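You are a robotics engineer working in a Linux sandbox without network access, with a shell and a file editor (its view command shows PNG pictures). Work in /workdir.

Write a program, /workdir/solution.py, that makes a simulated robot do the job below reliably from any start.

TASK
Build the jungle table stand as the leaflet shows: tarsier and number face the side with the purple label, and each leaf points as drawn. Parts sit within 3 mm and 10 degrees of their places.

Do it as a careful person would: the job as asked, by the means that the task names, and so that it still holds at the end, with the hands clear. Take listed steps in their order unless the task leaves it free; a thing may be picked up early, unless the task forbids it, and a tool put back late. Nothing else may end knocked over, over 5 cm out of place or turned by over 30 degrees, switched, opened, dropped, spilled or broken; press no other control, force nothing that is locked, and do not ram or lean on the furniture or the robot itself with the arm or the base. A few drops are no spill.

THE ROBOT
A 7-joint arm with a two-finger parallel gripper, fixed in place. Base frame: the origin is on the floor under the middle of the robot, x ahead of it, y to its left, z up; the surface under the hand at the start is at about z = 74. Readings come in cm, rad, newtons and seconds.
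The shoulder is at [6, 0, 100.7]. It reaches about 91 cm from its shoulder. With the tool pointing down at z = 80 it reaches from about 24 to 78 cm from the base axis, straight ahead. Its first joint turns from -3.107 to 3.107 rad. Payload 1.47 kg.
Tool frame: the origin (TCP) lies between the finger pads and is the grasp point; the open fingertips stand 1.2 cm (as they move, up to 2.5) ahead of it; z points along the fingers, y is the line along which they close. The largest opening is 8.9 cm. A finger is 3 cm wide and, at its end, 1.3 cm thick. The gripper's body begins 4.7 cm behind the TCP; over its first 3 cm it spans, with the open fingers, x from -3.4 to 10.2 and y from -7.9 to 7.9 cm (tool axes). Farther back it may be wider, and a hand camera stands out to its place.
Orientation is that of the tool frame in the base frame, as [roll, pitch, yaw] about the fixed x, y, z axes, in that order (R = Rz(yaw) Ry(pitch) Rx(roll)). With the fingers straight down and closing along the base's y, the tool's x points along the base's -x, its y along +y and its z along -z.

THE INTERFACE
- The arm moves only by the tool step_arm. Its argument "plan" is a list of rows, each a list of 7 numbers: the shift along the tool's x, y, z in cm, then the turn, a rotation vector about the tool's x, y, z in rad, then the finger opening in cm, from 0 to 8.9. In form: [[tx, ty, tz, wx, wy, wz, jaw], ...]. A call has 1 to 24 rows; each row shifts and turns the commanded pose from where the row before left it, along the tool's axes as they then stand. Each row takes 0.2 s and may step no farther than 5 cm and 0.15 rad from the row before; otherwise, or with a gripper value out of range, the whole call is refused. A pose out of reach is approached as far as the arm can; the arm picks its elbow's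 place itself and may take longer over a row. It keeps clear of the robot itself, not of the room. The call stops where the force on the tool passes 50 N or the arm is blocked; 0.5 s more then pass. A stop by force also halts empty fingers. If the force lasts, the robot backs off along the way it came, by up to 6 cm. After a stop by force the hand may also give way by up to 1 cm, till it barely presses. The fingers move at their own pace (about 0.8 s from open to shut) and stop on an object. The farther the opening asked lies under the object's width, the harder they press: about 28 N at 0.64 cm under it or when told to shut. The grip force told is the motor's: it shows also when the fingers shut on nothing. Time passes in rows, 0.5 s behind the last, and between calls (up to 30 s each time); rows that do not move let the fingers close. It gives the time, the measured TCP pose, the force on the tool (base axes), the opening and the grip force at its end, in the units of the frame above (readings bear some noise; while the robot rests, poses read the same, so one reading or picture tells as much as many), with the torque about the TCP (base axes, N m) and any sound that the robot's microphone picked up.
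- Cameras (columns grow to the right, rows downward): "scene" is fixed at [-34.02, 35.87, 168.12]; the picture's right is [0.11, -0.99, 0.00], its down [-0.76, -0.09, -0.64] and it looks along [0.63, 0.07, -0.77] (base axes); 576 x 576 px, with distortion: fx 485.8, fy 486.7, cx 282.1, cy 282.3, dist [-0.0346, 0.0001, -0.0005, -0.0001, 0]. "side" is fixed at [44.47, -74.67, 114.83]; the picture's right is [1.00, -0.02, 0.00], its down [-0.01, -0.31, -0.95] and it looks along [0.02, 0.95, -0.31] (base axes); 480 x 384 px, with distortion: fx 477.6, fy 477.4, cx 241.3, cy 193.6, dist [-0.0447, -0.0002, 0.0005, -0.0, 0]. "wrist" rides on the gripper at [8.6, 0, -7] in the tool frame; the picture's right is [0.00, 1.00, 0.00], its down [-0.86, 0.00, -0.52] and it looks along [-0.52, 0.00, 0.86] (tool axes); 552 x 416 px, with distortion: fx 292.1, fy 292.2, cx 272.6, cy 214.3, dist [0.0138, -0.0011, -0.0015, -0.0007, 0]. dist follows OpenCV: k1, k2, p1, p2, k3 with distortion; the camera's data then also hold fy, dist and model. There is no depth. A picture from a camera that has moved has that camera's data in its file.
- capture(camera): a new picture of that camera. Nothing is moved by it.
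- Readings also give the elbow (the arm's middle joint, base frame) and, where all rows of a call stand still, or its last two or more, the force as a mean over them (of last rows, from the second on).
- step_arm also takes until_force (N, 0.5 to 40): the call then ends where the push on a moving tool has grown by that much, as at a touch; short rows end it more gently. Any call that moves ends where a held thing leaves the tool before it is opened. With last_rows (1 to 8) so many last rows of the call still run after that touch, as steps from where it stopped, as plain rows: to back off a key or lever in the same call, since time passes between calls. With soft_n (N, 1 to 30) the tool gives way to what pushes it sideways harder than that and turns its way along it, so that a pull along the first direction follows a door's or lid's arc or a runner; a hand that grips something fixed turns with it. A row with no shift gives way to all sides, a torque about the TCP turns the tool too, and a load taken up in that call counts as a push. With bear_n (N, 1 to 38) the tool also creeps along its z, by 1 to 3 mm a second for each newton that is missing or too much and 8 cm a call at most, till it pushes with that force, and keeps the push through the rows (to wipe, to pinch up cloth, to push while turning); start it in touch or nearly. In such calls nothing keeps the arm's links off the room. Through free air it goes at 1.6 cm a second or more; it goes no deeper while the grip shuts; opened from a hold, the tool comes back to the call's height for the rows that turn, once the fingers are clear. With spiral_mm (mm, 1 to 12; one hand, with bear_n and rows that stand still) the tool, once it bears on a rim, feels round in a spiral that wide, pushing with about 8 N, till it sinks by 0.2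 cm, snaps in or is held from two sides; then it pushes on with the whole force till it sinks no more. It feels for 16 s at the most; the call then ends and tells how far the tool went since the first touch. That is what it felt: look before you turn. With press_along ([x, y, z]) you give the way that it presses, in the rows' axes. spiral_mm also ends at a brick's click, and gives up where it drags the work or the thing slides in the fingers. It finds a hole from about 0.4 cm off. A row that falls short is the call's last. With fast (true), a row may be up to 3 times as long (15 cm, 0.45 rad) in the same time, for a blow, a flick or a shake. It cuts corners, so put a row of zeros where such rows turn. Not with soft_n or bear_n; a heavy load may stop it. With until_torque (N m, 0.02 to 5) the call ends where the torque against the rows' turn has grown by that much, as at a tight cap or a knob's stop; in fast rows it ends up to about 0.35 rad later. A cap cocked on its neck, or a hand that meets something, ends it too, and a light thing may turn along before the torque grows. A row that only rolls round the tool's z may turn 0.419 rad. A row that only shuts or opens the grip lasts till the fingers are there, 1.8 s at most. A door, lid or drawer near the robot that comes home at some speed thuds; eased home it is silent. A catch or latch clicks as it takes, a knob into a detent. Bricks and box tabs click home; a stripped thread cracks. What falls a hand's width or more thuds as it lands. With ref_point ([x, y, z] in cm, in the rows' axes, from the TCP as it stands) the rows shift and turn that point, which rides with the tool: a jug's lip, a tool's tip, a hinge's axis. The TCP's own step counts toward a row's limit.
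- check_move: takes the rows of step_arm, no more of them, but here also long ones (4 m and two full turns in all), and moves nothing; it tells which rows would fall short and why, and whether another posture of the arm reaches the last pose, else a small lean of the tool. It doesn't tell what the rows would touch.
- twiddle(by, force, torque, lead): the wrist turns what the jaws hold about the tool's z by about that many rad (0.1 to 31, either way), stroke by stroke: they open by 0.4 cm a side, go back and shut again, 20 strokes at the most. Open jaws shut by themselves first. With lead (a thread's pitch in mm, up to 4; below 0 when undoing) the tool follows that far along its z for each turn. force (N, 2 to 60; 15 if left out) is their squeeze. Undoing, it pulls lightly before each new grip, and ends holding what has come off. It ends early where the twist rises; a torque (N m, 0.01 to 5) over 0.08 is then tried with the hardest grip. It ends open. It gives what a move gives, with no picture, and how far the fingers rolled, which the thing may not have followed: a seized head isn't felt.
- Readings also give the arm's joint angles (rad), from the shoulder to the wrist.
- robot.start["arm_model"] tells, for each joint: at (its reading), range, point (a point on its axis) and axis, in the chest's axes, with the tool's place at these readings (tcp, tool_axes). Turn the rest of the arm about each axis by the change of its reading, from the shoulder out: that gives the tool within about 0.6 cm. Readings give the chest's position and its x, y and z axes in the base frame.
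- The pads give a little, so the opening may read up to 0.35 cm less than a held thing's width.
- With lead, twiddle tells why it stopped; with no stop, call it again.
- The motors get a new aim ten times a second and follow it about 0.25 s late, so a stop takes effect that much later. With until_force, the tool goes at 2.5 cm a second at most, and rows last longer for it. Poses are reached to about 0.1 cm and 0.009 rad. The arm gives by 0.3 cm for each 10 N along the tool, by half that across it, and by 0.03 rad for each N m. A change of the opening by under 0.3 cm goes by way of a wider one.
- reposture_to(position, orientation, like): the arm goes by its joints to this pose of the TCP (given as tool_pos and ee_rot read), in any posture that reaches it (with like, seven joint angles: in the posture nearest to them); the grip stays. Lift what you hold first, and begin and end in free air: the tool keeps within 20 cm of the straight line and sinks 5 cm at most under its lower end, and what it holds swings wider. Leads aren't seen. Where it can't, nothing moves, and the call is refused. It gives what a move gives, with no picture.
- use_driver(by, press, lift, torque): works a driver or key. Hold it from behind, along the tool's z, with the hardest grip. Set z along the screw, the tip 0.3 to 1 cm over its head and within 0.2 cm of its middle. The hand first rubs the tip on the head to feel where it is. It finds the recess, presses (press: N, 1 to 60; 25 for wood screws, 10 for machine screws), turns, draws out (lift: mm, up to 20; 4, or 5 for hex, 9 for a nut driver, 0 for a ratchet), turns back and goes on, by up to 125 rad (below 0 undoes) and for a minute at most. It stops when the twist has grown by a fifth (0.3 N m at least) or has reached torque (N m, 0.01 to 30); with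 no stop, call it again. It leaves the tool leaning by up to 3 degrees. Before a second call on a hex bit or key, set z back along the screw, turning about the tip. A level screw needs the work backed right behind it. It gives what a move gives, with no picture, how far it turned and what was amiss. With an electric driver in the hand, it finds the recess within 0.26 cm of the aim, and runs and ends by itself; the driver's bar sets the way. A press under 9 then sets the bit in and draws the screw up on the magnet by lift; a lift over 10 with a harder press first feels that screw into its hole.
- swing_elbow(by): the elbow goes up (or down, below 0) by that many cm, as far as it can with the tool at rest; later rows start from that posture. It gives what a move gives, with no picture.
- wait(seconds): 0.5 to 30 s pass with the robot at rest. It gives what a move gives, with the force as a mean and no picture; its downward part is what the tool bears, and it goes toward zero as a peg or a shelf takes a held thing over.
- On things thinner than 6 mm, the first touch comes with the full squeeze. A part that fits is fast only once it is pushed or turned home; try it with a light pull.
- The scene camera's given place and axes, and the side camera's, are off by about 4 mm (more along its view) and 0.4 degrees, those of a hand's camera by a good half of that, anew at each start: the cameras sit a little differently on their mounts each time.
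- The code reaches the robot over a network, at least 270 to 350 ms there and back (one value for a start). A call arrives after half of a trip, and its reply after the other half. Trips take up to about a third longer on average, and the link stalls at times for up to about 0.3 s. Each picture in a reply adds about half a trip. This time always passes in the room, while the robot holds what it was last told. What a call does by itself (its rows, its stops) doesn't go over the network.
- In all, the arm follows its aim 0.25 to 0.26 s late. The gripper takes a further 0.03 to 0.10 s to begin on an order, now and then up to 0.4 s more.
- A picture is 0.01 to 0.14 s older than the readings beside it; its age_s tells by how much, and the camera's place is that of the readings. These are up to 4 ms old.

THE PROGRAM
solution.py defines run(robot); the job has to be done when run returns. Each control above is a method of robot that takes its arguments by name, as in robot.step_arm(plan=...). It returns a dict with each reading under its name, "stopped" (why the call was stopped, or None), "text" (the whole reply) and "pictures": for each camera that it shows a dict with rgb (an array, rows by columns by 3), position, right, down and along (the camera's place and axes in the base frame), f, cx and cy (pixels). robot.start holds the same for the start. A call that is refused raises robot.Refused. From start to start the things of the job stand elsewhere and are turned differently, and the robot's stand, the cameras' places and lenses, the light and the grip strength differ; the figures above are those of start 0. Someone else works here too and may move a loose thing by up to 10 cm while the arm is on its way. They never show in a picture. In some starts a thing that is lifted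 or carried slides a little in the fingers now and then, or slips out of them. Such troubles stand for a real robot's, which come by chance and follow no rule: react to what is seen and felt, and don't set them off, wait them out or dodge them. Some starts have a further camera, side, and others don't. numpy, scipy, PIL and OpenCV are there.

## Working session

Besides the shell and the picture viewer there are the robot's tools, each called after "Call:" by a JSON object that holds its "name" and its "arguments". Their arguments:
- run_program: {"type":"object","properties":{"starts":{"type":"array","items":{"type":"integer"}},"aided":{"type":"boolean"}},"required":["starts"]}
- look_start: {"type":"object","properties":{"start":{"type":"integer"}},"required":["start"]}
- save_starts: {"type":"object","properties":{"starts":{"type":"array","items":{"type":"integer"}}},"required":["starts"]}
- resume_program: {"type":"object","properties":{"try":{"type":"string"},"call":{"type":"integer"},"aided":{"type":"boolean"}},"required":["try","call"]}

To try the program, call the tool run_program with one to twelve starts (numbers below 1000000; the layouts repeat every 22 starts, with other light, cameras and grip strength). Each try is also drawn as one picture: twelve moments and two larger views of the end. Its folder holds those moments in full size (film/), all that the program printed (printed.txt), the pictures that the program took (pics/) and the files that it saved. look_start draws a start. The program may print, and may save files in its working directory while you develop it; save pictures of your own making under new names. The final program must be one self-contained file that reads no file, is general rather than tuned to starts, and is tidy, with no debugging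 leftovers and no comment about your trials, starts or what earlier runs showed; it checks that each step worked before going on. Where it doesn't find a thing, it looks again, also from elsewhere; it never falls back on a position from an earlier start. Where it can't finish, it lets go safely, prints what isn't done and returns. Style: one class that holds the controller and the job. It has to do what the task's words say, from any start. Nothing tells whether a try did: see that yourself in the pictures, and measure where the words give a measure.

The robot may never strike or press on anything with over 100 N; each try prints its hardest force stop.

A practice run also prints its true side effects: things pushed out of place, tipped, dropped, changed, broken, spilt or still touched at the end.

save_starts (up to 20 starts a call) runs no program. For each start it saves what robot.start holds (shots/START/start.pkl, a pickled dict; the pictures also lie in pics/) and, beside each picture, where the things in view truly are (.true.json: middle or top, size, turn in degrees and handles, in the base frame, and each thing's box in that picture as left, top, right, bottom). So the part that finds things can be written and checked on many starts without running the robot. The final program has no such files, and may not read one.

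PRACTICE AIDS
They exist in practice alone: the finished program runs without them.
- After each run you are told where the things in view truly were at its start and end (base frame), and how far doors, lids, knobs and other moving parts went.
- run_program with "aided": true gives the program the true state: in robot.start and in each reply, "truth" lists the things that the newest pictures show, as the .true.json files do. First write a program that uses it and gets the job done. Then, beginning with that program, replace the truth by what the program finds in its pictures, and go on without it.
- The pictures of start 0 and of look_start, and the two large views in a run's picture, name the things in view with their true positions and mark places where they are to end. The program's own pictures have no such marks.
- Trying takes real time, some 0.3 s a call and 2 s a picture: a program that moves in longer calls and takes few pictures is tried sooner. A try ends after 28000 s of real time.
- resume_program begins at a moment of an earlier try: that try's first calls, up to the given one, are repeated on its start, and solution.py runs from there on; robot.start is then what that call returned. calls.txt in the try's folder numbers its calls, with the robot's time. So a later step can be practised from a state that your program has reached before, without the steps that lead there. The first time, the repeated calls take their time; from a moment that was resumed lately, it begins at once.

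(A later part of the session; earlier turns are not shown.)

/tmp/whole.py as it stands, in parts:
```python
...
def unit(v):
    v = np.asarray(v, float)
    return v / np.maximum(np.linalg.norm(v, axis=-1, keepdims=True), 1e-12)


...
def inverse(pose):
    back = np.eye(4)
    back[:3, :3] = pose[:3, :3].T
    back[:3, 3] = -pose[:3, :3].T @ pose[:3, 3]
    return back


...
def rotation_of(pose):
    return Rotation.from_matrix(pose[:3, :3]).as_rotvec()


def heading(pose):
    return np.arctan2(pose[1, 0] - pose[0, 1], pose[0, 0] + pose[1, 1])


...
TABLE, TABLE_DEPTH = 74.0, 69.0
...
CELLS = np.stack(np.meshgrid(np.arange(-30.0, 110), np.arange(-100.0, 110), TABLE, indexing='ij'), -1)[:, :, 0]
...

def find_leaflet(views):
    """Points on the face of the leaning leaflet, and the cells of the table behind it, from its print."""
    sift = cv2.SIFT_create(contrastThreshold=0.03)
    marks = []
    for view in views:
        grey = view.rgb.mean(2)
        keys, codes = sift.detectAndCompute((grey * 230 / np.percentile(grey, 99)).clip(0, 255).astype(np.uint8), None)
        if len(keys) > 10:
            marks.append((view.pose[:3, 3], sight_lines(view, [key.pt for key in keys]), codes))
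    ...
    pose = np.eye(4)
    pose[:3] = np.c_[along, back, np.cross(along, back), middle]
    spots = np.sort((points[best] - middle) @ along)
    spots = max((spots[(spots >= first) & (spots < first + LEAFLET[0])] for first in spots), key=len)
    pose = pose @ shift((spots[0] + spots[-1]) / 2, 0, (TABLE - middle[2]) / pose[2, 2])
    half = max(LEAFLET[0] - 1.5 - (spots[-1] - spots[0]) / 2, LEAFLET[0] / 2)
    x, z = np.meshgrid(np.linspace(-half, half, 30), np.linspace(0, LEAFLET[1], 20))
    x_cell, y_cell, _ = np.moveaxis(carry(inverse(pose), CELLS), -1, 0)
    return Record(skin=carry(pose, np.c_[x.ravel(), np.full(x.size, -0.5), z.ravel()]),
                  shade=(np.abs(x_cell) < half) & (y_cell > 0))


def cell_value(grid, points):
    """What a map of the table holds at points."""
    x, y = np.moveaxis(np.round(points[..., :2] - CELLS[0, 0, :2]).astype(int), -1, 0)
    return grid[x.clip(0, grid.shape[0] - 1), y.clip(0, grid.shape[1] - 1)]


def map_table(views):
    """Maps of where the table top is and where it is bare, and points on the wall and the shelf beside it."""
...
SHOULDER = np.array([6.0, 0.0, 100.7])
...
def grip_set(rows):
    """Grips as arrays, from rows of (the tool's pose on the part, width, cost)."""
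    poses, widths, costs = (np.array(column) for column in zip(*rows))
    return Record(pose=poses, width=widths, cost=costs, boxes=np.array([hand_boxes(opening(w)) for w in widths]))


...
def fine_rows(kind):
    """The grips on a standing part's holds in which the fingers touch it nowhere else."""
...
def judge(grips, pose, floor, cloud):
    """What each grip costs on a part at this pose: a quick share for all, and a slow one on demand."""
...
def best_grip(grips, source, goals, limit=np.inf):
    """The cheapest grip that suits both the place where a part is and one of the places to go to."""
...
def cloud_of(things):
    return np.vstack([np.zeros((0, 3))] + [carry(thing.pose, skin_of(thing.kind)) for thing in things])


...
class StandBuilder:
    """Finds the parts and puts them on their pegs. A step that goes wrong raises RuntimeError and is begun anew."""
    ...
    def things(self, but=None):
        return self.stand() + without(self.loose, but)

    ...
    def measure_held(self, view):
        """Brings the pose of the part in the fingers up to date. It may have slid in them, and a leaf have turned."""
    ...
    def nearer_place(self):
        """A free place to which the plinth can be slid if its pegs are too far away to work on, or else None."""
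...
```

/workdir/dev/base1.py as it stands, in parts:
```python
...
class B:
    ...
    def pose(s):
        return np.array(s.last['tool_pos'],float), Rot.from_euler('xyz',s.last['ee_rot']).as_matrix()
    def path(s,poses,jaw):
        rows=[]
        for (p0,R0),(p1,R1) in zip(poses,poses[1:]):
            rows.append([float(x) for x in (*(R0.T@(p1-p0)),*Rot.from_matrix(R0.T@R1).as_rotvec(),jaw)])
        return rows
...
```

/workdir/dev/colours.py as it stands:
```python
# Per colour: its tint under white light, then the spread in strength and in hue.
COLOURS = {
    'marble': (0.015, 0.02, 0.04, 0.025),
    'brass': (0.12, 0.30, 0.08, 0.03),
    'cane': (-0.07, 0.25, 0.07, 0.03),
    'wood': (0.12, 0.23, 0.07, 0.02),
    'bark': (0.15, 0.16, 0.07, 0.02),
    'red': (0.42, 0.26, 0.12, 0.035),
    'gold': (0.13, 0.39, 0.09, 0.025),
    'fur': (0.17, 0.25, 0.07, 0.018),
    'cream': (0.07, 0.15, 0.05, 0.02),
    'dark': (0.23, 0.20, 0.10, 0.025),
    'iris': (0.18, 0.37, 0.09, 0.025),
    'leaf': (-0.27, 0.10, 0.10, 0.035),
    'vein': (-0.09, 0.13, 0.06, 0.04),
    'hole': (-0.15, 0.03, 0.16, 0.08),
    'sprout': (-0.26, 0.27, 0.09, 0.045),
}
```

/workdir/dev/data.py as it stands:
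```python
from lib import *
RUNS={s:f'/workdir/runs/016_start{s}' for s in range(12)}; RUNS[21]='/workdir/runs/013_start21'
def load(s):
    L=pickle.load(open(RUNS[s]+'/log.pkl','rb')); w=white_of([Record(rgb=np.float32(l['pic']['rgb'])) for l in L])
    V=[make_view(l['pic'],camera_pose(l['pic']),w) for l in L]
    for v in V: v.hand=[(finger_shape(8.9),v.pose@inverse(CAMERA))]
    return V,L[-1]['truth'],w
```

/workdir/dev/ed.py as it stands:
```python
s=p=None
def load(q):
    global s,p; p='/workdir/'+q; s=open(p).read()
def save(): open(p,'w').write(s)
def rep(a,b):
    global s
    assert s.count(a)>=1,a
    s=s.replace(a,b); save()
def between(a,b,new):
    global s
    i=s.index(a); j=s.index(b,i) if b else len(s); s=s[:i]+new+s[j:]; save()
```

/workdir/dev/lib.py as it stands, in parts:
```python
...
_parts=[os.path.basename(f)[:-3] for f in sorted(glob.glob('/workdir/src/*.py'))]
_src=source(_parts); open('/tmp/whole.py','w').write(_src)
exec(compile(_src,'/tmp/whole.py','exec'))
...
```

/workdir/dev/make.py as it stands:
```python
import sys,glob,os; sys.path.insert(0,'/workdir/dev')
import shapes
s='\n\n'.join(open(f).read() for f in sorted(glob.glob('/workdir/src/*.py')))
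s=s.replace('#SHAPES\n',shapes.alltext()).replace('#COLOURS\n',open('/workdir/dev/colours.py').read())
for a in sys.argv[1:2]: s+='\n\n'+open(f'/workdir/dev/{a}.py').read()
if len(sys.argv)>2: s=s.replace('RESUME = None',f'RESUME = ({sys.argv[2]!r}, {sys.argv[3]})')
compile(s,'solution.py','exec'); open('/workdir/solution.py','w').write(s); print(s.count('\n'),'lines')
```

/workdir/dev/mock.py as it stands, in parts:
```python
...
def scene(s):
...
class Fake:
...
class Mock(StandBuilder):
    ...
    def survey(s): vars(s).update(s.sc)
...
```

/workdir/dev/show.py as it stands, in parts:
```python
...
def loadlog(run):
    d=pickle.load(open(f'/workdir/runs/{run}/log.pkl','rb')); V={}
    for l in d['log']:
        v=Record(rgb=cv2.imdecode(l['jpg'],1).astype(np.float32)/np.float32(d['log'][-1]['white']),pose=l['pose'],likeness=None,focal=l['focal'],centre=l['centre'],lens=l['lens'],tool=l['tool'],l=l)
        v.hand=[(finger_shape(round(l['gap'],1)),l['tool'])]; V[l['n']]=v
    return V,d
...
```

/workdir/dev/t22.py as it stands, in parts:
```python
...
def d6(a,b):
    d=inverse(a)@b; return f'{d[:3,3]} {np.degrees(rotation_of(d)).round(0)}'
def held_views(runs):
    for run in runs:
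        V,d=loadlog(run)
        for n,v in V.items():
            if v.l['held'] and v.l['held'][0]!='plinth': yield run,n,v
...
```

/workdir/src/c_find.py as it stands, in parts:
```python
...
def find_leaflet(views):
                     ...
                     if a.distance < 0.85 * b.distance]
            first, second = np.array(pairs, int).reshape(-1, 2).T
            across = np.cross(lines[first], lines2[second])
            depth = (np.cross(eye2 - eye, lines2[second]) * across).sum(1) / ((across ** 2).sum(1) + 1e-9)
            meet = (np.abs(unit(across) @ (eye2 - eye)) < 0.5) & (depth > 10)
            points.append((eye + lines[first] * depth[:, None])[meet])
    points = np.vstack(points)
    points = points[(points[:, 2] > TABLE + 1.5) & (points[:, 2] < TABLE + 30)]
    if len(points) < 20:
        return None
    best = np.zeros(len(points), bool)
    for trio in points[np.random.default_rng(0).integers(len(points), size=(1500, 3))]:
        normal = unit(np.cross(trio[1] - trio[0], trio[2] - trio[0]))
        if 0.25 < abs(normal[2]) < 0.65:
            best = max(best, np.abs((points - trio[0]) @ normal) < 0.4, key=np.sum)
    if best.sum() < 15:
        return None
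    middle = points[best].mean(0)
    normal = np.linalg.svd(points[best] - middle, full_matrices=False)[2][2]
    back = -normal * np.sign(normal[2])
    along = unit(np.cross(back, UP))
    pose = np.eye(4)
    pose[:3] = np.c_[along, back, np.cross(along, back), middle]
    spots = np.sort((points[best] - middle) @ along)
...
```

```bash
cd /workdir/dev && cat t21.py t22.py t25.py t27.py mock.py shows.py show.py; nproc; free -g | head -2
```

```text
from mock import *
def state(run,call=None,k=None):
    d=pickle.load(open(f'/workdir/runs/{run}/log.pkl','rb')); st=dict(d['states'][k] if call is None else [x for x in d['states'] if x['call']==call][0]); st.pop('call')
    st['loose']=[Record(**p) for p in st['loose']]; m=Mock(Fake()); m.out=[]; m.sc=dict(st,table=d['table'],room=d['room']); m.survey(); return m
if __name__=='__main__':
    m=state('024_start21',k=-3); part=[p for p in m.loose if p.kind=='ear'][0]; print(part.pose.round(2))
    cloud=m.cloud(part); rows=rough_rows(part); g=grip_set(rows); src=m.at_source(part,g,cloud); print(len(rows),np.isfinite(src.cost).sum())
    goals=m.at_spots(part,g,cloud,0); print(len(goals),[x.pose[:2,3] for x in goals[::12]])
    tot=np.array([src.cost+x.cost for x in goals]); ok=np.isfinite(tot).any(0); print('both',ok.sum(),'src free',sum(np.isfinite(src.crowding(k)) for k in np.flatnonzero(ok)))
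    for k in np.flatnonzero(np.isfinite(src.cost))[::12]:
        T=part.pose@g.pose[k]; print(g.pose[k][:3,3].round(2),g.pose[k][:3,2].round(2),round(g.width[k],1),'goal tips',lowest(goals[0].pose@g.pose[k],g.boxes[k])[[0,2,6]].round(1)-74)
from show import *
np.set_printoptions(precision=2,suppress=True,linewidth=170)
def d6(a,b):
    d=inverse(a)@b; return f'{d[:3,3]} {np.degrees(rotation_of(d)).round(0)}'
def held_views(runs):
    for run in runs:
        V,d=loadlog(run)
        for n,v in V.items():
            if v.l['held'] and v.l['held'][0]!='plinth': yield run,n,v
def old(shape,pose,view):
    r=fit(shape,pose,[view],[0.12,0.12,0.02,0.01,0.01,0.02],reaches=(4,3,2,2))
    s=fit(shape,pose,[view],[0.3,0.3,0.4,0.06,0.06,0.06],reaches=(12,8,6,4,3,2))
    return s if s.match>r.match+0.12 else r
def new(kind,pose,view):
    shape=shape_of(kind); tool=view.tool
    first=fit(shape,pose,[view],[0.12,0.12,0.02,0.01,0.01,0.02],reaches=(4,3,2,2))
    pad=carry(tool,[0,0,1.8])
    starts=[pose]+[shift(*tool[:3,k]*s)@pose for k in (0,2) for s in (-.4,.4)]+[nudge(pose,np.r_[0,0,0,tool[:3,1]*a],pad) for a in (-.25,-.12,.12,.25)]
    starts+=[pose@turn(z=a) for a in (-.26,-.13,.13,.26)]
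    R=[fit(shape,p,[view],[0.25,0.25,0.25,0.05,0.05,0.05],reaches=(6,4,3,2,2)) for p in starts]
    k=int(np.argmax([r.match for r in R])); return first,R[k],k,R[0]
if __name__=='__main__':
  for run,n,v in held_views(sys.argv[1:]):
    kind,h=v.l['held']; pose=v.tool@h; t=time.process_time()
    f,b,k,z=new(kind,pose,v); o=old(shape_of(kind),pose,v)
    if b.match>f.match+.05 or f.match<.35: print(run[4:],n,kind,f'first {f.match:.2f} old {o.match:.2f} zero {z.match:.2f} best {b.match:.2f} k{k}',d6(f.pose,b.pose),f'seen {f.seen:.0f}>{b.seen:.0f} t{time.process_time()-t:.1f}')
from show import *
np.set_printoptions(precision=1,suppress=True)
V,d=loadlog('026_start116')
def tri(obs):
    A=np.zeros((3,3)); b=np.zeros(3)
    for n,p in obs:
        l=sight_lines(V[n],[p])[0]; M=np.eye(3)-np.outer(l,l); A+=M; b+=M@V[n].pose[:3,3]
    return np.linalg.solve(A,b)
post=tri([(25,(70,53)),(26,(1090-552,148)),(28,(50,477-416)),(29,(1078-552,678-416))])
e=on_level(V[25],[(0,196),(551,39)],74); print('post',post,'edge',e, 'dist',np.cross(unit(e[1]-e[0]),post-e[0])[2])
print('wood corner',tri([(26,(1020-552,120)),(25,(0,140))]))
t=d['table']; im=np.uint8(t.top*100+t.bare*100); im=cv2.cvtColor(im,cv2.COLOR_GRAY2BGR)
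for p in d['room'][:,:2]-CELLS[0,0,:2]:
    if 0<=p[0]<140 and 0<=p[1]<210: im[int(p[0]),int(p[1])]=(0,0,255)
p=post[:2]-CELLS[0,0,:2]; im[int(p[0]),int(p[1])]=(0,255,0)
ims=[cv2.resize(im[::-1,::-1],None,fx=2,fy=2,interpolation=0)]
for s in (110,111,113,114,117,118,119,120,121,122,123):
    d=pickle.load(open(f'/workdir/runs/026_start{s}/log.pkl','rb')); t=d['table']; im=cv2.cvtColor(np.uint8(t.top*100+t.bare*100),cv2.COLOR_GRAY2BGR)
    for p in d['room'][:,:2]-CELLS[0,0,:2]:
        if 0<=p[0]<140 and 0<=p[1]<210: im[int(p[0]),int(p[1])]=(0,0,255)
    ims.append(cv2.resize(im[::-1,::-1],None,fx=2,fy=2,interpolation=0))
cv2.imwrite('/workdir/v/a.jpg',np.vstack([np.hstack(ims[i:i+4]) for i in range(0,12,4)]))
from show import *
def find_clutter(centre, views, things):
    steps = np.arange(-7, 7.1, 0.2)
    points = np.array([[x, y, 0] for x, y in product(steps, steps)]) + [*centre[:2], TABLE + 1.4]
    marked, clean = np.zeros((2, len(points)), int)
    for view in views:
        grey = np.log(cv2.GaussianBlur(view.rgb.mean(2), (0, 0), 0.8) + 12)
        sharp = np.hypot(*np.gradient(grey - cv2.GaussianBlur(grey, (0, 0), 1.8))) > TH
        covered = np.zeros(grey.shape, np.uint8)
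        for shape, pose in [*things, *view.hand]:
            for piece in shape.pieces:
                pixels, depth = project(view, carry(pose, piece.corners))
                if depth.max() > 2:
                    hull = cv2.convexHull(np.int32(pixels.round()))
                    cv2.polylines(cv2.fillConvexPoly(covered, hull, 1), [hull], True, 1, 7)
        pixels, depth = project(view, points)
        gaps = cv2.distanceTransform(np.uint8(~sharp | (covered > 0)), cv2.DIST_L2, 3)
        near = pick_pixels(gaps, pixels[None])[0] * depth / view.focal[0] < 0.2
        shown = in_frame(view, pixels, 2) & (pick_pixels(covered, pixels[None])[0] == 0)
        marked += near & shown
        clean += ~near & shown
    solid = cv2.erode(np.uint8((marked > 0) & (clean == 0)).reshape(len(steps), -1), np.ones((3, 3), np.uint8))
    return points[solid.ravel() > 0]
TH=float(sys.argv[1])
ims=[]
for spec in sys.argv[2:]:
    run,ns=spec.split(':'); V,d=loadlog('026_start'+run)
    for n in ns.split(','):
        n=int(n); v=V[n]; part=min([Record(kind=k,pose=p) for k,p in v.l['things']],key=lambda p:np.linalg.norm((middle_of(p)-v.tool[:3,3])[:2])-3*(p.kind=='leaf'))
        t=time.process_time(); pts=find_clutter(middle_of(part),[V[n-2],V[n-1]],items_of(v)); print(len(pts),round(time.process_time()-t,2),end='; ')
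        c=project(v,middle_of(part))[0].astype(int); x0,y0=np.clip(c-120,0,[552-240,416-240])
        im=overlay(v,[],scale=1.8,crop=(x0,y0,x0+240,y0+240))
        for u in (project(v,pts)[0]-[x0,y0]+.5)*1.8: cv2.circle(im,(int(u[0]),int(u[1])),1,(255,255,0),-1)
        ims.append(im)
sheet(ims,4,'/workdir/v/a.jpg')
"""planning-only mock: truth instead of vision, kinematic arm"""
from lib import *
import traceback, data
np.set_printoptions(precision=1, suppress=True, linewidth=160)
def scene(s):
    f=f'/workdir/v/scene{s}.pkl'
    if os.path.exists(f): return pickle.load(open(f,'rb'))
    T={}
    for j in glob.glob(f'/workdir/shots/{s}/pics/*.true.json'):
        for t in json.load(open(j))['things']:
            if t['name'] in KIND: T[tuple(t['centre'])]=t
    things=[]
    for t in T.values():
        k,p=truth_pose(t)
        if k=='ear' and t['tilt']>30: p=shift(*t['centre'])@turn(z=np.radians(t['yaw']))@turn(x=np.radians(t['tilt']))@shift(0,0,-1.45)
        if k=='leaf': p=shift(*t['centre'])@turn(z=np.radians(t['yaw']))@turn(y=np.radians(min(t['tilt'],21)))@shift(-3.3,0,-1.3)
        things.append(Record(kind=k,pose=grounded(k,p,max(t['foot_top_z'][0],74)),score=.9))
    plinth=[t for t in things if t.kind=='plinth'][0]; things=without(things,plinth)
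    if s in data.RUNS:
        V,_,_=data.load(s); table=map_table(V); room=table.room
        lf=find_leaflet(V)
        if lf: room=np.vstack([room,lf.skin]); table.top&=~lf.shade
        things+=[Record(kind='flower',pose=p.pose,score=.9) for p in find_parts(V,table,['flower'],[plinth]+things,False) if p.score>.5][:2]
    else:
        pts=np.array([t.pose[:2,3] for t in things+[plinth]])-CELLS[0,0,:2]
        top=cv2.fillConvexPoly(np.zeros(CELLS.shape[:2],np.uint8),cv2.convexHull(np.int32(pts[:,::-1])),1)
        top=cv2.dilate(top,np.ones((17,17),np.uint8))>0
        bare=top&(cKDTree(cloud_of(things+[plinth])[:,:2]).query(CELLS[...,:2])[0]>2)
        table=Record(top=top,bare=bare,wall=np.zeros((0,3))); room=np.zeros((0,3))
    rng=np.random.default_rng(s)
    for k in FOLD:
        while sum(t.kind==k for t in things)<sum(x.kind==k for x in STEPS.values()):
            c=CELLS[table.bare]; c=c[rng.integers(len(c))]
            if 28<np.linalg.norm((c-SHOULDER)[:2])<80 and np.linalg.norm((cloud_of(things+[plinth])-c)[:,:2],axis=1).min()>3.5+2*(k!='flower'):
                things.append(Record(kind=k,pose=shift(*c)@turn(z=rng.uniform(0,6)),score=.9))
    r=dict(plinth=levelled(plinth.pose),loose=things,table=table,room=room); pickle.dump(r,open(f,'wb')); return r
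class Fake:
    class Refused(Exception): pass
    def __init__(s): s.pose=from_polar(0,38,101,0,-.3,0); s.gap=8.9; s.rows=0; s.start=s.reply(); s.width=0
    def reply(s): return {'tool_pos':s.pose[:3,3],'ee_rot':Rotation.from_matrix(s.pose[:3,:3]).as_euler('xyz'),'finger_gap':s.gap,'joint angles':[0]*7,'ft_force':[0]*3,'wrist_torque':[0]*3,'stopped':None}
    def step_arm(s,plan,**k):
        for r in plan:
            s.pose=s.pose@shift(*r[:3])@turn(*r[3:6]); s.gap=r[6] or s.width; s.rows+=1
            if arm_for(s.pose).span>STRETCH+.8: print('   OUT OF REACH',s.pose[:3,3],arm_for(s.pose).span)
        s.rows+=4
        return s.reply()
class Mock(StandBuilder):
    pics=0; out=None
    def survey(s): vars(s).update(s.sc)
    def look(s): s.pics+=1; return Record(tool=s.tool)
    def is_gone(s,p,v): return False
    def review(s,v): pass
    def measure(s,part): part.views=s.look_at(middle_of(part),2); return part
    def track_stand(s,*a): pass
    def find_stand(s): s.stand_lost=False; s.look_at(s.plinth[:3,3],3,near=32); print('  plinth now',s.plinth[:3,3],np.degrees(heading(s.plinth)).round())
    def inspect(s): s.look_at(carry(s.plinth, 11 * UP), 3, near=28, spread=1.0, facing=s.plinth[:3, 1] / 2); s.inspected=True
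    def find_seat(s,step,*a): return s.plinth@drawn_place(step.name)
    def measure_held(s,v): pass
    def press(s,seat): s.move(s.holding_at(seat)); return 0
    def check(s,step,views): return Record(there=True,home=True,pose=s.plinth@drawn_place(step.name))
    def hover(s,pose,grip): s.robot.width=grip.width; super().hover(pose,grip)
    def pick(s,part,grip):
        L=lambda p:f'{180-np.degrees(tilt_of(p@grip.pose)):.0f}'
        s.out.append(f'{part.kind}(w{grip.width:.1f} c{grip.cost:.1f} L{L(part.pose)}>{L(grip.goal)})'); super().pick(part,grip)
    def set_down(s,pose):
        s.out[-1]='*'+s.out[-1]+(f't{np.degrees(tilt_of(pose)):.0f}' if tilt_of(pose)>.1 else '')
        tool=s.holding_at(pose); p=super().set_down(pose); p.pose=pose
        if tilt_of(pose)<.7 and p.kind=='leaf': p.pose=grounded('leaf',shift(*pose[:3,3])@turn(z=heading(pose)),74)
        return p
import lib; lib.fit=lambda shape,pose,*a,**k: Record(pose=pose,match=1)
if __name__=='__main__':
  for n in eval(sys.argv[1]):
    t=time.process_time(); m=Mock(Fake()); m.sc=scene(n); m.out=[]; t=time.process_time()
    try: m.work()
    except Exception: print(traceback.format_exc()[-300:])
    odd=[o for o in m.out if o[0]=='*' or float(o.split(' c')[1].split()[0])>float(os.environ.get('C',2))]
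    print(f'S{n}: {len(m.seated)}/17 pics {m.pics} rows {m.robot.rows} cpu {time.process_time()-t:.0f} |',' '.join(odd),flush=True)
from show import *
ims=[]
for spec in sys.argv[2:]:
    run,ns=spec.split(':'); V,d=loadlog(run)
    for n in ns.split(','):
        v=V[int(n)]; m=sys.argv[1]
        ims.append(overlay(v,[] if 'n' in m else items_of(v),**(dict(scale=1.8,crop=(156,80,396,320)) if 'c' in m else {})))
sheet(ims,min(len(ims),3),'/workdir/v/a.jpg')
from lib import *
def loadlog(run):
    d=pickle.load(open(f'/workdir/runs/{run}/log.pkl','rb')); V={}
    for l in d['log']:
        v=Record(rgb=cv2.imdecode(l['jpg'],1).astype(np.float32)/np.float32(d['log'][-1]['white']),pose=l['pose'],likeness=None,focal=l['focal'],centre=l['centre'],lens=l['lens'],tool=l['tool'],l=l)
        v.hand=[(finger_shape(round(l['gap'],1)),l['tool'])]; V[l['n']]=v
    return V,d
def overlay(v,items,scale=1.0,crop=None):
    im=gain(v.rgb,min(3,215/np.percentile(v.rgb.max(2),90)))
    x0,y0,x1,y1=crop or (0,0,552,416)
    im=cv2.resize(im[y0:y1,x0:x1],None,fx=scale,fy=scale,interpolation=cv2.INTER_CUBIC)
    for i,(sh,pose) in enumerate(items):
        if not in_sight(sh,pose,v): continue
        l=outline(sh,pose,v,items[:i]+items[i+1:])
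        for u in (project(v,carry(pose,l.local))[0]-[x0,y0]+.5)*scale-.5: cv2.circle(im,(int(round(u[0]*8)),int(round(u[1]*8))),5,(0,255,255),-1,cv2.LINE_AA,3)
    cv2.putText(im,str(v.l['n']),(4,18),0,.6,(255,255,0),2)
    return im
def items_of(v):
    it=[(shape_of(k),p) for k,p in v.l['things']]
    if v.l['held']: it.append((shape_of(v.l['held'][0]),v.tool@v.l['held'][1]))
    return it
if __name__=='__main__':
    V,d=loadlog(sys.argv[1]); ns=eval(sys.argv[2]); mode=sys.argv[3] if len(sys.argv)>3 else 'c'
    kw=dict(scale=1.8,crop=(156,110,396,380)) if 'c' in mode else {}
    sheet([overlay(V[n],[] if 'n' in mode else items_of(V[n]),**kw) for n in ns],min(len(ns),3),'/workdir/v/a.jpg')
2
               total        used        free      shared  buff/cache   available
Mem:               3           0           3           0           0           3
```

```bash
cd /workdir/dev && cat > t28.py <<'E'
from show import *
np.set_printoptions(precision=1,suppress=True)
ims=[]
for s in (116,110,111,113,114,117,118,119,120,121,122,123):
    V,d=loadlog(f'026_start{s}'); t=map_table([V[n] for n in range(1,12)])
    im=cv2.cvtColor(np.uint8(t.top*100+t.bare*100),cv2.COLOR_GRAY2BGR)
    for p in t.room[:,:2]-CELLS[0,0,:2]:
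        if 0<=p[0]<140 and 0<=p[1]<210: im[int(p[0]),int(p[1])]=(0,0,255)
    th=[Record(kind=k,pose=p) for k,p in V[26].l['things']]
    for p in cloud_of(th)[:,:2]-CELLS[0,0,:2]: im[int(p[0]),int(p[1])]=(0,180,0)
    if s==116: p=np.array([86.3,-8.3])-CELLS[0,0,:2]; cv2.circle(im,(int(p[1]),int(p[0])),1,(255,0,0),-1)
    print(s,'nearest part to room',cKDTree(t.room[:,:2]).query(cloud_of(th)[:,:2])[0].min().round(1),len(t.room),end='; ')
    ims.append(cv2.resize(im[::-1,::-1],None,fx=2,fy=2,interpolation=0)); del V,d
cv2.imwrite('/workdir/v/a.jpg',np.vstack([np.hstack(ims[i:i+4]) for i in range(0,12,4)]))
E
OMP_NUM_THREADS=1 python3 t28.py
```

```text
116 nearest part to room 6.8 1540; 110 nearest part to room 15.3 1540; 111 nearest part to room 9.8 1540; 113 nearest part to room 15.8 1540; 114 nearest part to room 21.8 1540; 117 nearest part to room 20.0 1540; 118 nearest part to room 16.4 1540; 119 nearest part to room 16.9 1540; 120 nearest part to room 15.6 1540; 121 nearest part to room 7.3 1540; 122 nearest part to room 11.9 1540; 123 nearest part to room 18.2 1540; 
```

View /workdir/v/a.jpg

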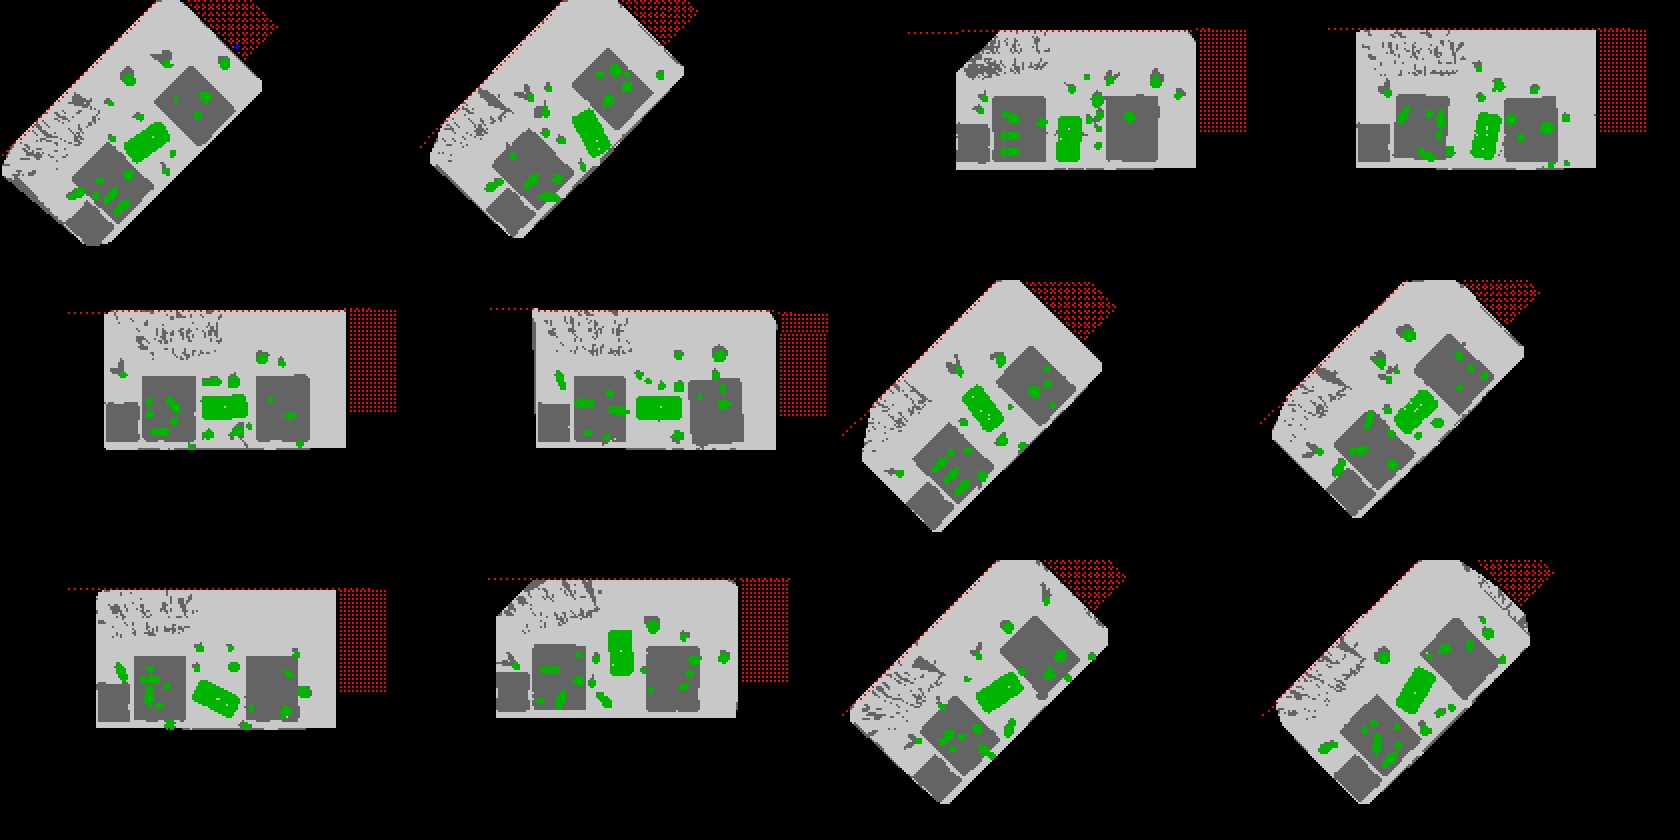

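```bash
cd /workdir/dev && cat > t29.py <<'E'
from t22 import *
class F: start={'tool_pos':[0,0,0],'ee_rot':[0,0,0],'finger_gap':0,'joint angles':[0]*7,'ft_force':[0]*3,'wrist_torque':[0]*3,'stopped':None}
b=StandBuilder(F); cnt=0
for run,n,v in held_views(sys.argv[1:]):
    kind,h=v.l['held']; b.held=Record(kind=kind,pose=h); t=time.process_time(); cnt+=1
    try: b.measure_held(v); e=''
    except RuntimeError as x: e=str(x)
    d=inverse(h)@b.held.pose
    if e or np.abs(d[:3,3]).max()>.15 or np.abs(rotation_of(d)).max()>.03: print(run[4:],n,kind,d6(h,b.held.pose),e,f't{time.process_time()-t:.1f}')
print(cnt)
E
OMP_NUM_THREADS=1 python3 t29.py 024_start2 026_start121 026_start119 026_start111 026_start113 026_start120
```

```text
start2 92 leaf [ 0.17 -0.15 -0.1 ] [ -7.  -5. -15.]  t0.8
start2 117 leaf [-0.01 -0.    0.1 ] [-0.  2.  5.]  t0.8
start2 118 leaf [-0.02  0.    0.11] [-0.  2.  5.]  t0.8
start2 137 leaf [ 0.1  -0.02  0.01] [ 1. -0. -4.]  t0.7
start2 151 sign [ 0.19 -0.04 -0.01] [0. 0. 0.]  t0.1
start2 156 sign [-0.15  0.02 -0.45] [ 0.  0. -0.]  t0.0
start121 58 ear [ 0.09  0.   -0.11] [-0. -3. -0.]  t0.2
start121 79 leaf [-0.03  0.    0.11] [-0.  2.  4.]  t0.8
start121 97 leaf [ 0.19  0.03 -0.01] [ 3. -2. -5.]  t0.8
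start119 47 body [0. 0. 0.] [0. 0. 0.] the body sits badly in the fingers t0.8
start119 65 ear [-0.05 -0.   -0.37] [-0. -6. -0.]  t0.2
start119 85 leaf [ 0.05 -0.02 -0.05] [-3.  0. -6.]  t0.8
start111 70 ear [0.22 0.   0.14] [ 0. -3.  0.]  t0.0
start113 67 ear [ 0.15 -0.    0.07] [-0. -2. -0.]  t0.0
start120 28 stump [-0.12 -0.05 -0.52] [-0.  0. -0.]  t0.3
start120 83 leaf [ 0.07 -0.02  0.11] [ 0.  1. -4.]  t0.9
start120 118 crown [-0.05 -0.07  0.46] [-1.  1.  0.]  t0.5
146
```

```bash
cd /workdir/dev && grep -n -A8 'p47\]' ../runs/026_start119/trace.txt | cut -c1-170 | head -20; grep -A6 'p28\]' ../runs/026_start120/trace.txt | cut -c1-170| head;  grep -A4 'p118\]' ../runs/026_start120/trace.txt | cut -c1-170| head; python3 shows.py c 026_start119:47,65 026_start120:28,118 024_start2:70,92
```

```text
41:[346s p47] held [0.13 0.04 0.01] [-0.6 -0.8  1.7] m0.20 | [0.35 0.04 0.26] [-1.5 -6.4 -0.7] m0.44 gap 4.45
42:[351s p47] STOP stopped in row 9: the force on the tool changed by as much as was aske [0.2 0.5 0.4] [64.74, -9.89, 77.6]
43:[354s p47] ===== body call 152
44-[362s p49] measured body 0.83 [65.38 -9.97 74.09] yaw -91 tilt 0 loose 14
45-[362s p49] grip w1.0 cost 0.02 [-0.    0.    6.79] pitch 0 q [-0.15  0.58  0.01  1.54 -0.01  1.01 -1.02]
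46-[373s p50] gap 1.01 27.9
47-[380s p51] held [-0.05  0.14  0.  ] [ 0.5  0.1 -0.4] m0.56 | [-0.06  0.16 -0.03] [ 1.1  0.6 -0.3] m0.58 gap 1.01
48-[380s p51] stand [-0.02 -0.08  0.02] [-0.   0.1 -0.1] m0.55 m0.62
49-[380s p51]   seat [0.02 0.   0.  ] [ 0.   0.  -0.2]
50-[385s p51] press left 0.13 [0.14 0.08] [ 0.8  2.3 -0.3]
51-[388s p52] check [0.03 0.05 0.2 ] [ 0.5  0.2 -0.1] m0.64 True True
[184s p28] held [ 0.14 -0.04 -0.01] [0.1 1.  0.1] m0.37 | [-0.12 -0.07 -0.53] [-0.8  0.3  0.2] m0.52 gap 1.01
[184s p28] stand [-0.02 -0.02 -0.03] [0.  0.  0.1] m0.37
[190s p28] press left 1.16 [0.07 0.1 ] [ 0.  -0.1  1.5]
[191s p29] held [-0.08 -0.07  0.  ] [-0.6  0.8  0.1] m0.47 | [-0.12 -0.1  -0.  ] [-2.   1.6  0.3] m0.53 gap 1.01
[191s p29] stand [ 0.02 -0.01 -0.03] [ 0.  0. -0.] m0.41
[196s p29] press left -0.02 [-0.03  0.  ] [-1.6 -0.1  0.3]
[199s p30] check [-0.03  0.03 -0.02] [ 0.8 -0.1 -0.9] m0.71 True True
[199s p30] ===== left flower call 90
[211s p32] measured flower 0.77 [ 26.85 -13.    74.03] yaw -7 tilt 0 loose 16
[955s p118] held [-0.05 -0.06  0.  ] [-0.2  0.  -0.3] m0.23 | [-0.05 -0.07  0.45] [-0.6  0.9 -0. ] m0.61 gap 3.6
[955s p118] stand [-0.   -0.02  0.01] [-0.1  0.1  0.2] m0.60 m0.71
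[955s p118]   seat [0.09 0.   0.  ] [0.  0.  0.1]
[962s p118] press left 0.01 [ 0.08 -0.03] [0.5 0.6 1.5]
[965s p119] check [ 0.04  0.08 -0.05] [0.  0.4 0.2] m0.64 True True
[981s p122] inspected True m0.58
[988s p122] END 17 cpu 109 wall 1294 {'reposture_to': 3, 'step_arm': 788, 'capture': 223, 'swing_elbow': 39}
```

View /workdir/v/a.jpg

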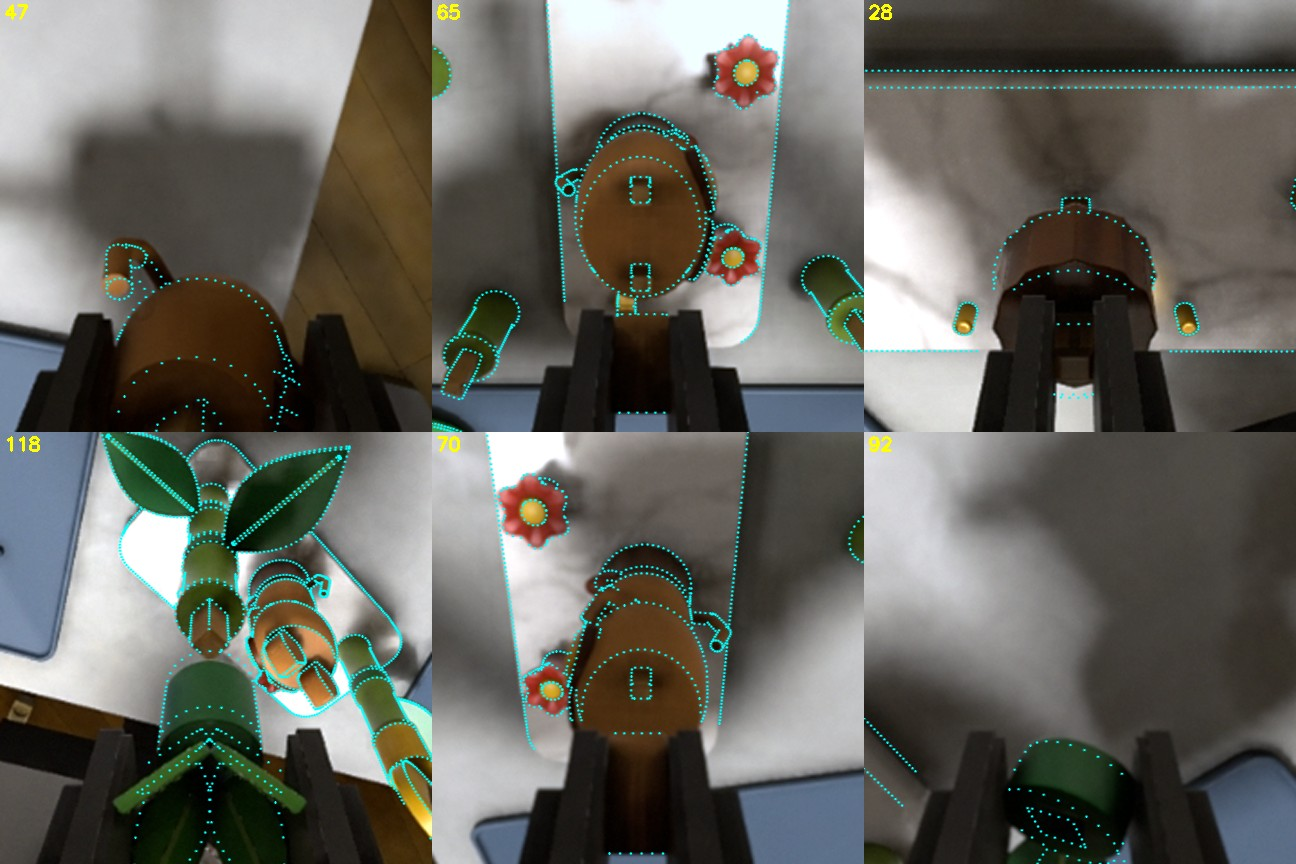

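```bash
cd /workdir/dev && rm -f ../v/scene6.pkl ../v/scene21.pkl ../v/scene2.pkl && OMP_NUM_THREADS=1 timeout 560 python3 mock.py "[6,21,2]" 2>&1 | cut -c1-600; cd /workdir && python3 dev/make.py dbg
```

```text
The stand is built.
S6: 17/17 pics 100 rows 3258 cpu 40 | *head(w4.8 c2.4 L20>20) *ear(w2.1 c5.7 L20>20) *leaf(w3.7 c4.5 L0>0) leaf(w2.7 c2.3 L0>0) leaf(w2.7 c3.1 L12>0) sign(w0.8 c2.1 L30>30)
plinth: the plinth cannot be gripped where it is
plinth: the plinth cannot be gripped where it is
left flower: the hand has no room at the peg
left flower: the hand has no room at the peg
left flower: the hand has no room at the peg
left flower: the hand has no room at the peg
left flower: the hand has no room at the peg
left flower: the hand has no room at the peg
left flower: the hand has no room at the peg
left flower: the hand has no room at the peg
left flower: the hand has no room at the peg
left flower: the hand has no room at the peg
left flower: the hand has no room at the peg
left flower: the hand has no room at the peg
Not done: left flower, right flower, body, head, left ear, right ear, low left cane, low right cane, left leaf, right leaf, middle left cane, top right cane, back leaf, top left cane, sign, crown
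S21: 1/17 pics 29 rows 785 cpu 67 | 
The stand is built.
S2: 17/17 pics 96 rows 3112 cpu 52 | *head(w5.6 c2.7 L10>10) ear(w1.2 c3.8 L20>20) leaf(w2.7 c2.6 L21>0) leaf(w2.7 c2.8 L4>10) *leaf(w2.7 c7.3 L30>11)
1936 lines
```

```bash
cd /workdir/dev && cat > t30.py <<'E'
from mock import *
m=Mock(Fake()); m.sc=scene(21); m.survey(); t=m.table
print(m.plinth[:3,3],np.degrees(heading(m.plinth)))
im=cv2.cvtColor(np.uint8(t.top*100+t.bare*100),cv2.COLOR_GRAY2BGR)
for pts,c in ((m.room,(0,0,255)),(cloud_of(m.things()),(0,180,0))):
  for p in pts[:,:2]-CELLS[0,0,:2]:
    if 0<=p[0]<140 and 0<=p[1]<210: im[int(p[0]),int(p[1])]=c
im=cv2.resize(im[::-1,::-1],None,fx=3,fy=3,interpolation=0)
V,_,_=data.load(21); print(len(V))
cv2.imwrite('/workdir/v/a.jpg',im)
goal=m.nearer_place(); print(goal)
g=grip_set(fine_rows('plinth'))
for cl in (m.room,cloud_of(m.loose)):
    b=best_grip(g,judge(g,m.plinth,TABLE+2.2,cl),[judge(g,goal,TABLE+2.2,cl)]); print(b and b.cost)
E
OMP_NUM_THREADS=1 python3 t30.py
```

```text
[ 75.3 -16.3  74. ] 176.0
11
[[ -0.9  -0.4   0.   61.3]
 [  0.4  -0.9   0.  -10.3]
 [  0.    0.    1.   74. ]
 [  0.    0.    0.    1. ]]
None
1.9502646274929045
```

View /workdir/v/a.jpg

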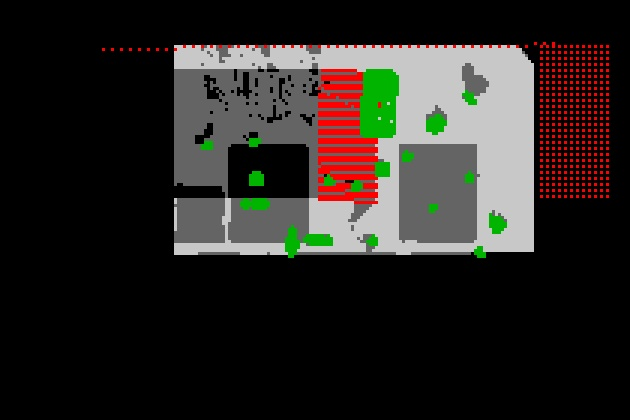

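```bash
cd /workdir/dev && cat > t31.py <<'E'
from show import *
import data, lib, inspect
np.set_printoptions(precision=1,suppress=True)
src=open('/tmp/whole.py').read(); i=src.index('def find_leaflet'); j=src.index('def cell_value')
exec(src[i:j].replace("    return Record(skin","    print(len(points),best.sum(),'n',normal[2].round(2),'facing',np.round(unit(back*[1,1,0])@unit((pose[:3,3]-SHOULDER)*[1,1,0]),2),pose[:3,3],np.degrees(heading(pose)).round(),'half',round(half,1),end=' | ')\n    return Record(skin"))
V,_,_=data.load(21); find_leaflet(V); print()
for r in sorted(glob.glob('/workdir/runs/026_*'))+['/workdir/runs/024_start21','/workdir/runs/024_start2']:
    V,d=loadlog(os.path.basename(r)); print(r[-8:],end=' '); find_leaflet([V[n] for n in range(6,20)]); print(); del V,d
E
OMP_NUM_THREADS=1 python3 t31.py
```

```text
113 23 n 0.6 facing -0.24 [ 64.4 -15.5  74. ] -1.0 half 21.5 | 
start110 1014 634 n -0.49 facing 0.89 [38.7 75.6 74. ] -50.0 half 21.5 | 
start111 1810 1372 n -0.5 facing 0.98 [70.3 23.1 74. ] -81.0 half 21.5 | 
start113 1770 841 n -0.51 facing 0.89 [69.3 31.6 74. ] -91.0 half 21.5 | 
start114 1214 897 n 0.49 facing 0.99 [66.9 18.8 74. ] -82.0 half 21.5 | 
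start116 1618 1377 n -0.5 facing 0.97 [35.1 67.7 74. ] -38.0 half 21.5 | 
start117 1905 1401 n 0.51 facing 0.92 [69.8 24.5 74. ] -92.0 half 21.5 | 
start118 1262 982 n -0.51 facing 0.9 [32.8 76.2 74. ] -45.0 half 21.6 | 
start119 1146 728 n 0.49 facing 0.93 [38.9 76.1 74. ] -46.0 half 21.6 | 
start120 1617 1222 n 0.5 facing 0.93 [68.8 34.5 74. ] -83.0 half 21.5 | 
start121 1518 1119 n 0.5 facing 0.96 [74.  38.6 74. ] -76.0 half 21.6 | 
start122 1677 1033 n -0.51 facing 0.95 [34.3 67.6 74. ] -41.0 half 21.5 | 
start123 1326 1014 n 0.51 facing 0.97 [41.7 67.  74. ] -42.0 half 21.5 | 
_start21 1913 1375 n 0.5 facing 0.94 [65.9 20.1 74. ] -92.0 half 21.5 | 
4_start2 903 532 n 0.5 facing 0.99 [70.4 19.7 74. ] -82.0 half 21.5 | 
```

```bash
cd /workdir/dev && python3 - <<'E'
from ed import *
load('src/c_find.py')
rep("if len(points) < 20:","if len(points) < 100:")
rep("if best.sum() < 15:","if best.sum() < 100:")
E
rm ../v/scene21.pkl; OMP_NUM_THREADS=1 timeout 560 python3 mock.py "[21]" 2>&1 | cut -c1-600; cd /workdir && python3 dev/make.py dbg
```

```text
  plinth now [ 63.3 -10.3  74. ] 133.0
The stand is built.
S21: 17/17 pics 104 rows 3451 cpu 38 | *head(w4.9 c1.9 L10>10) *ear(w2.1 c7.6 L20>59)t11 leaf(w2.7 c3.2 L21>10) leaf(w2.7 c3.2 L6>10) leaf(w2.7 c2.7 L0>0) *sign(w4.8 c3.5 L40>40)
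1936 lines
```

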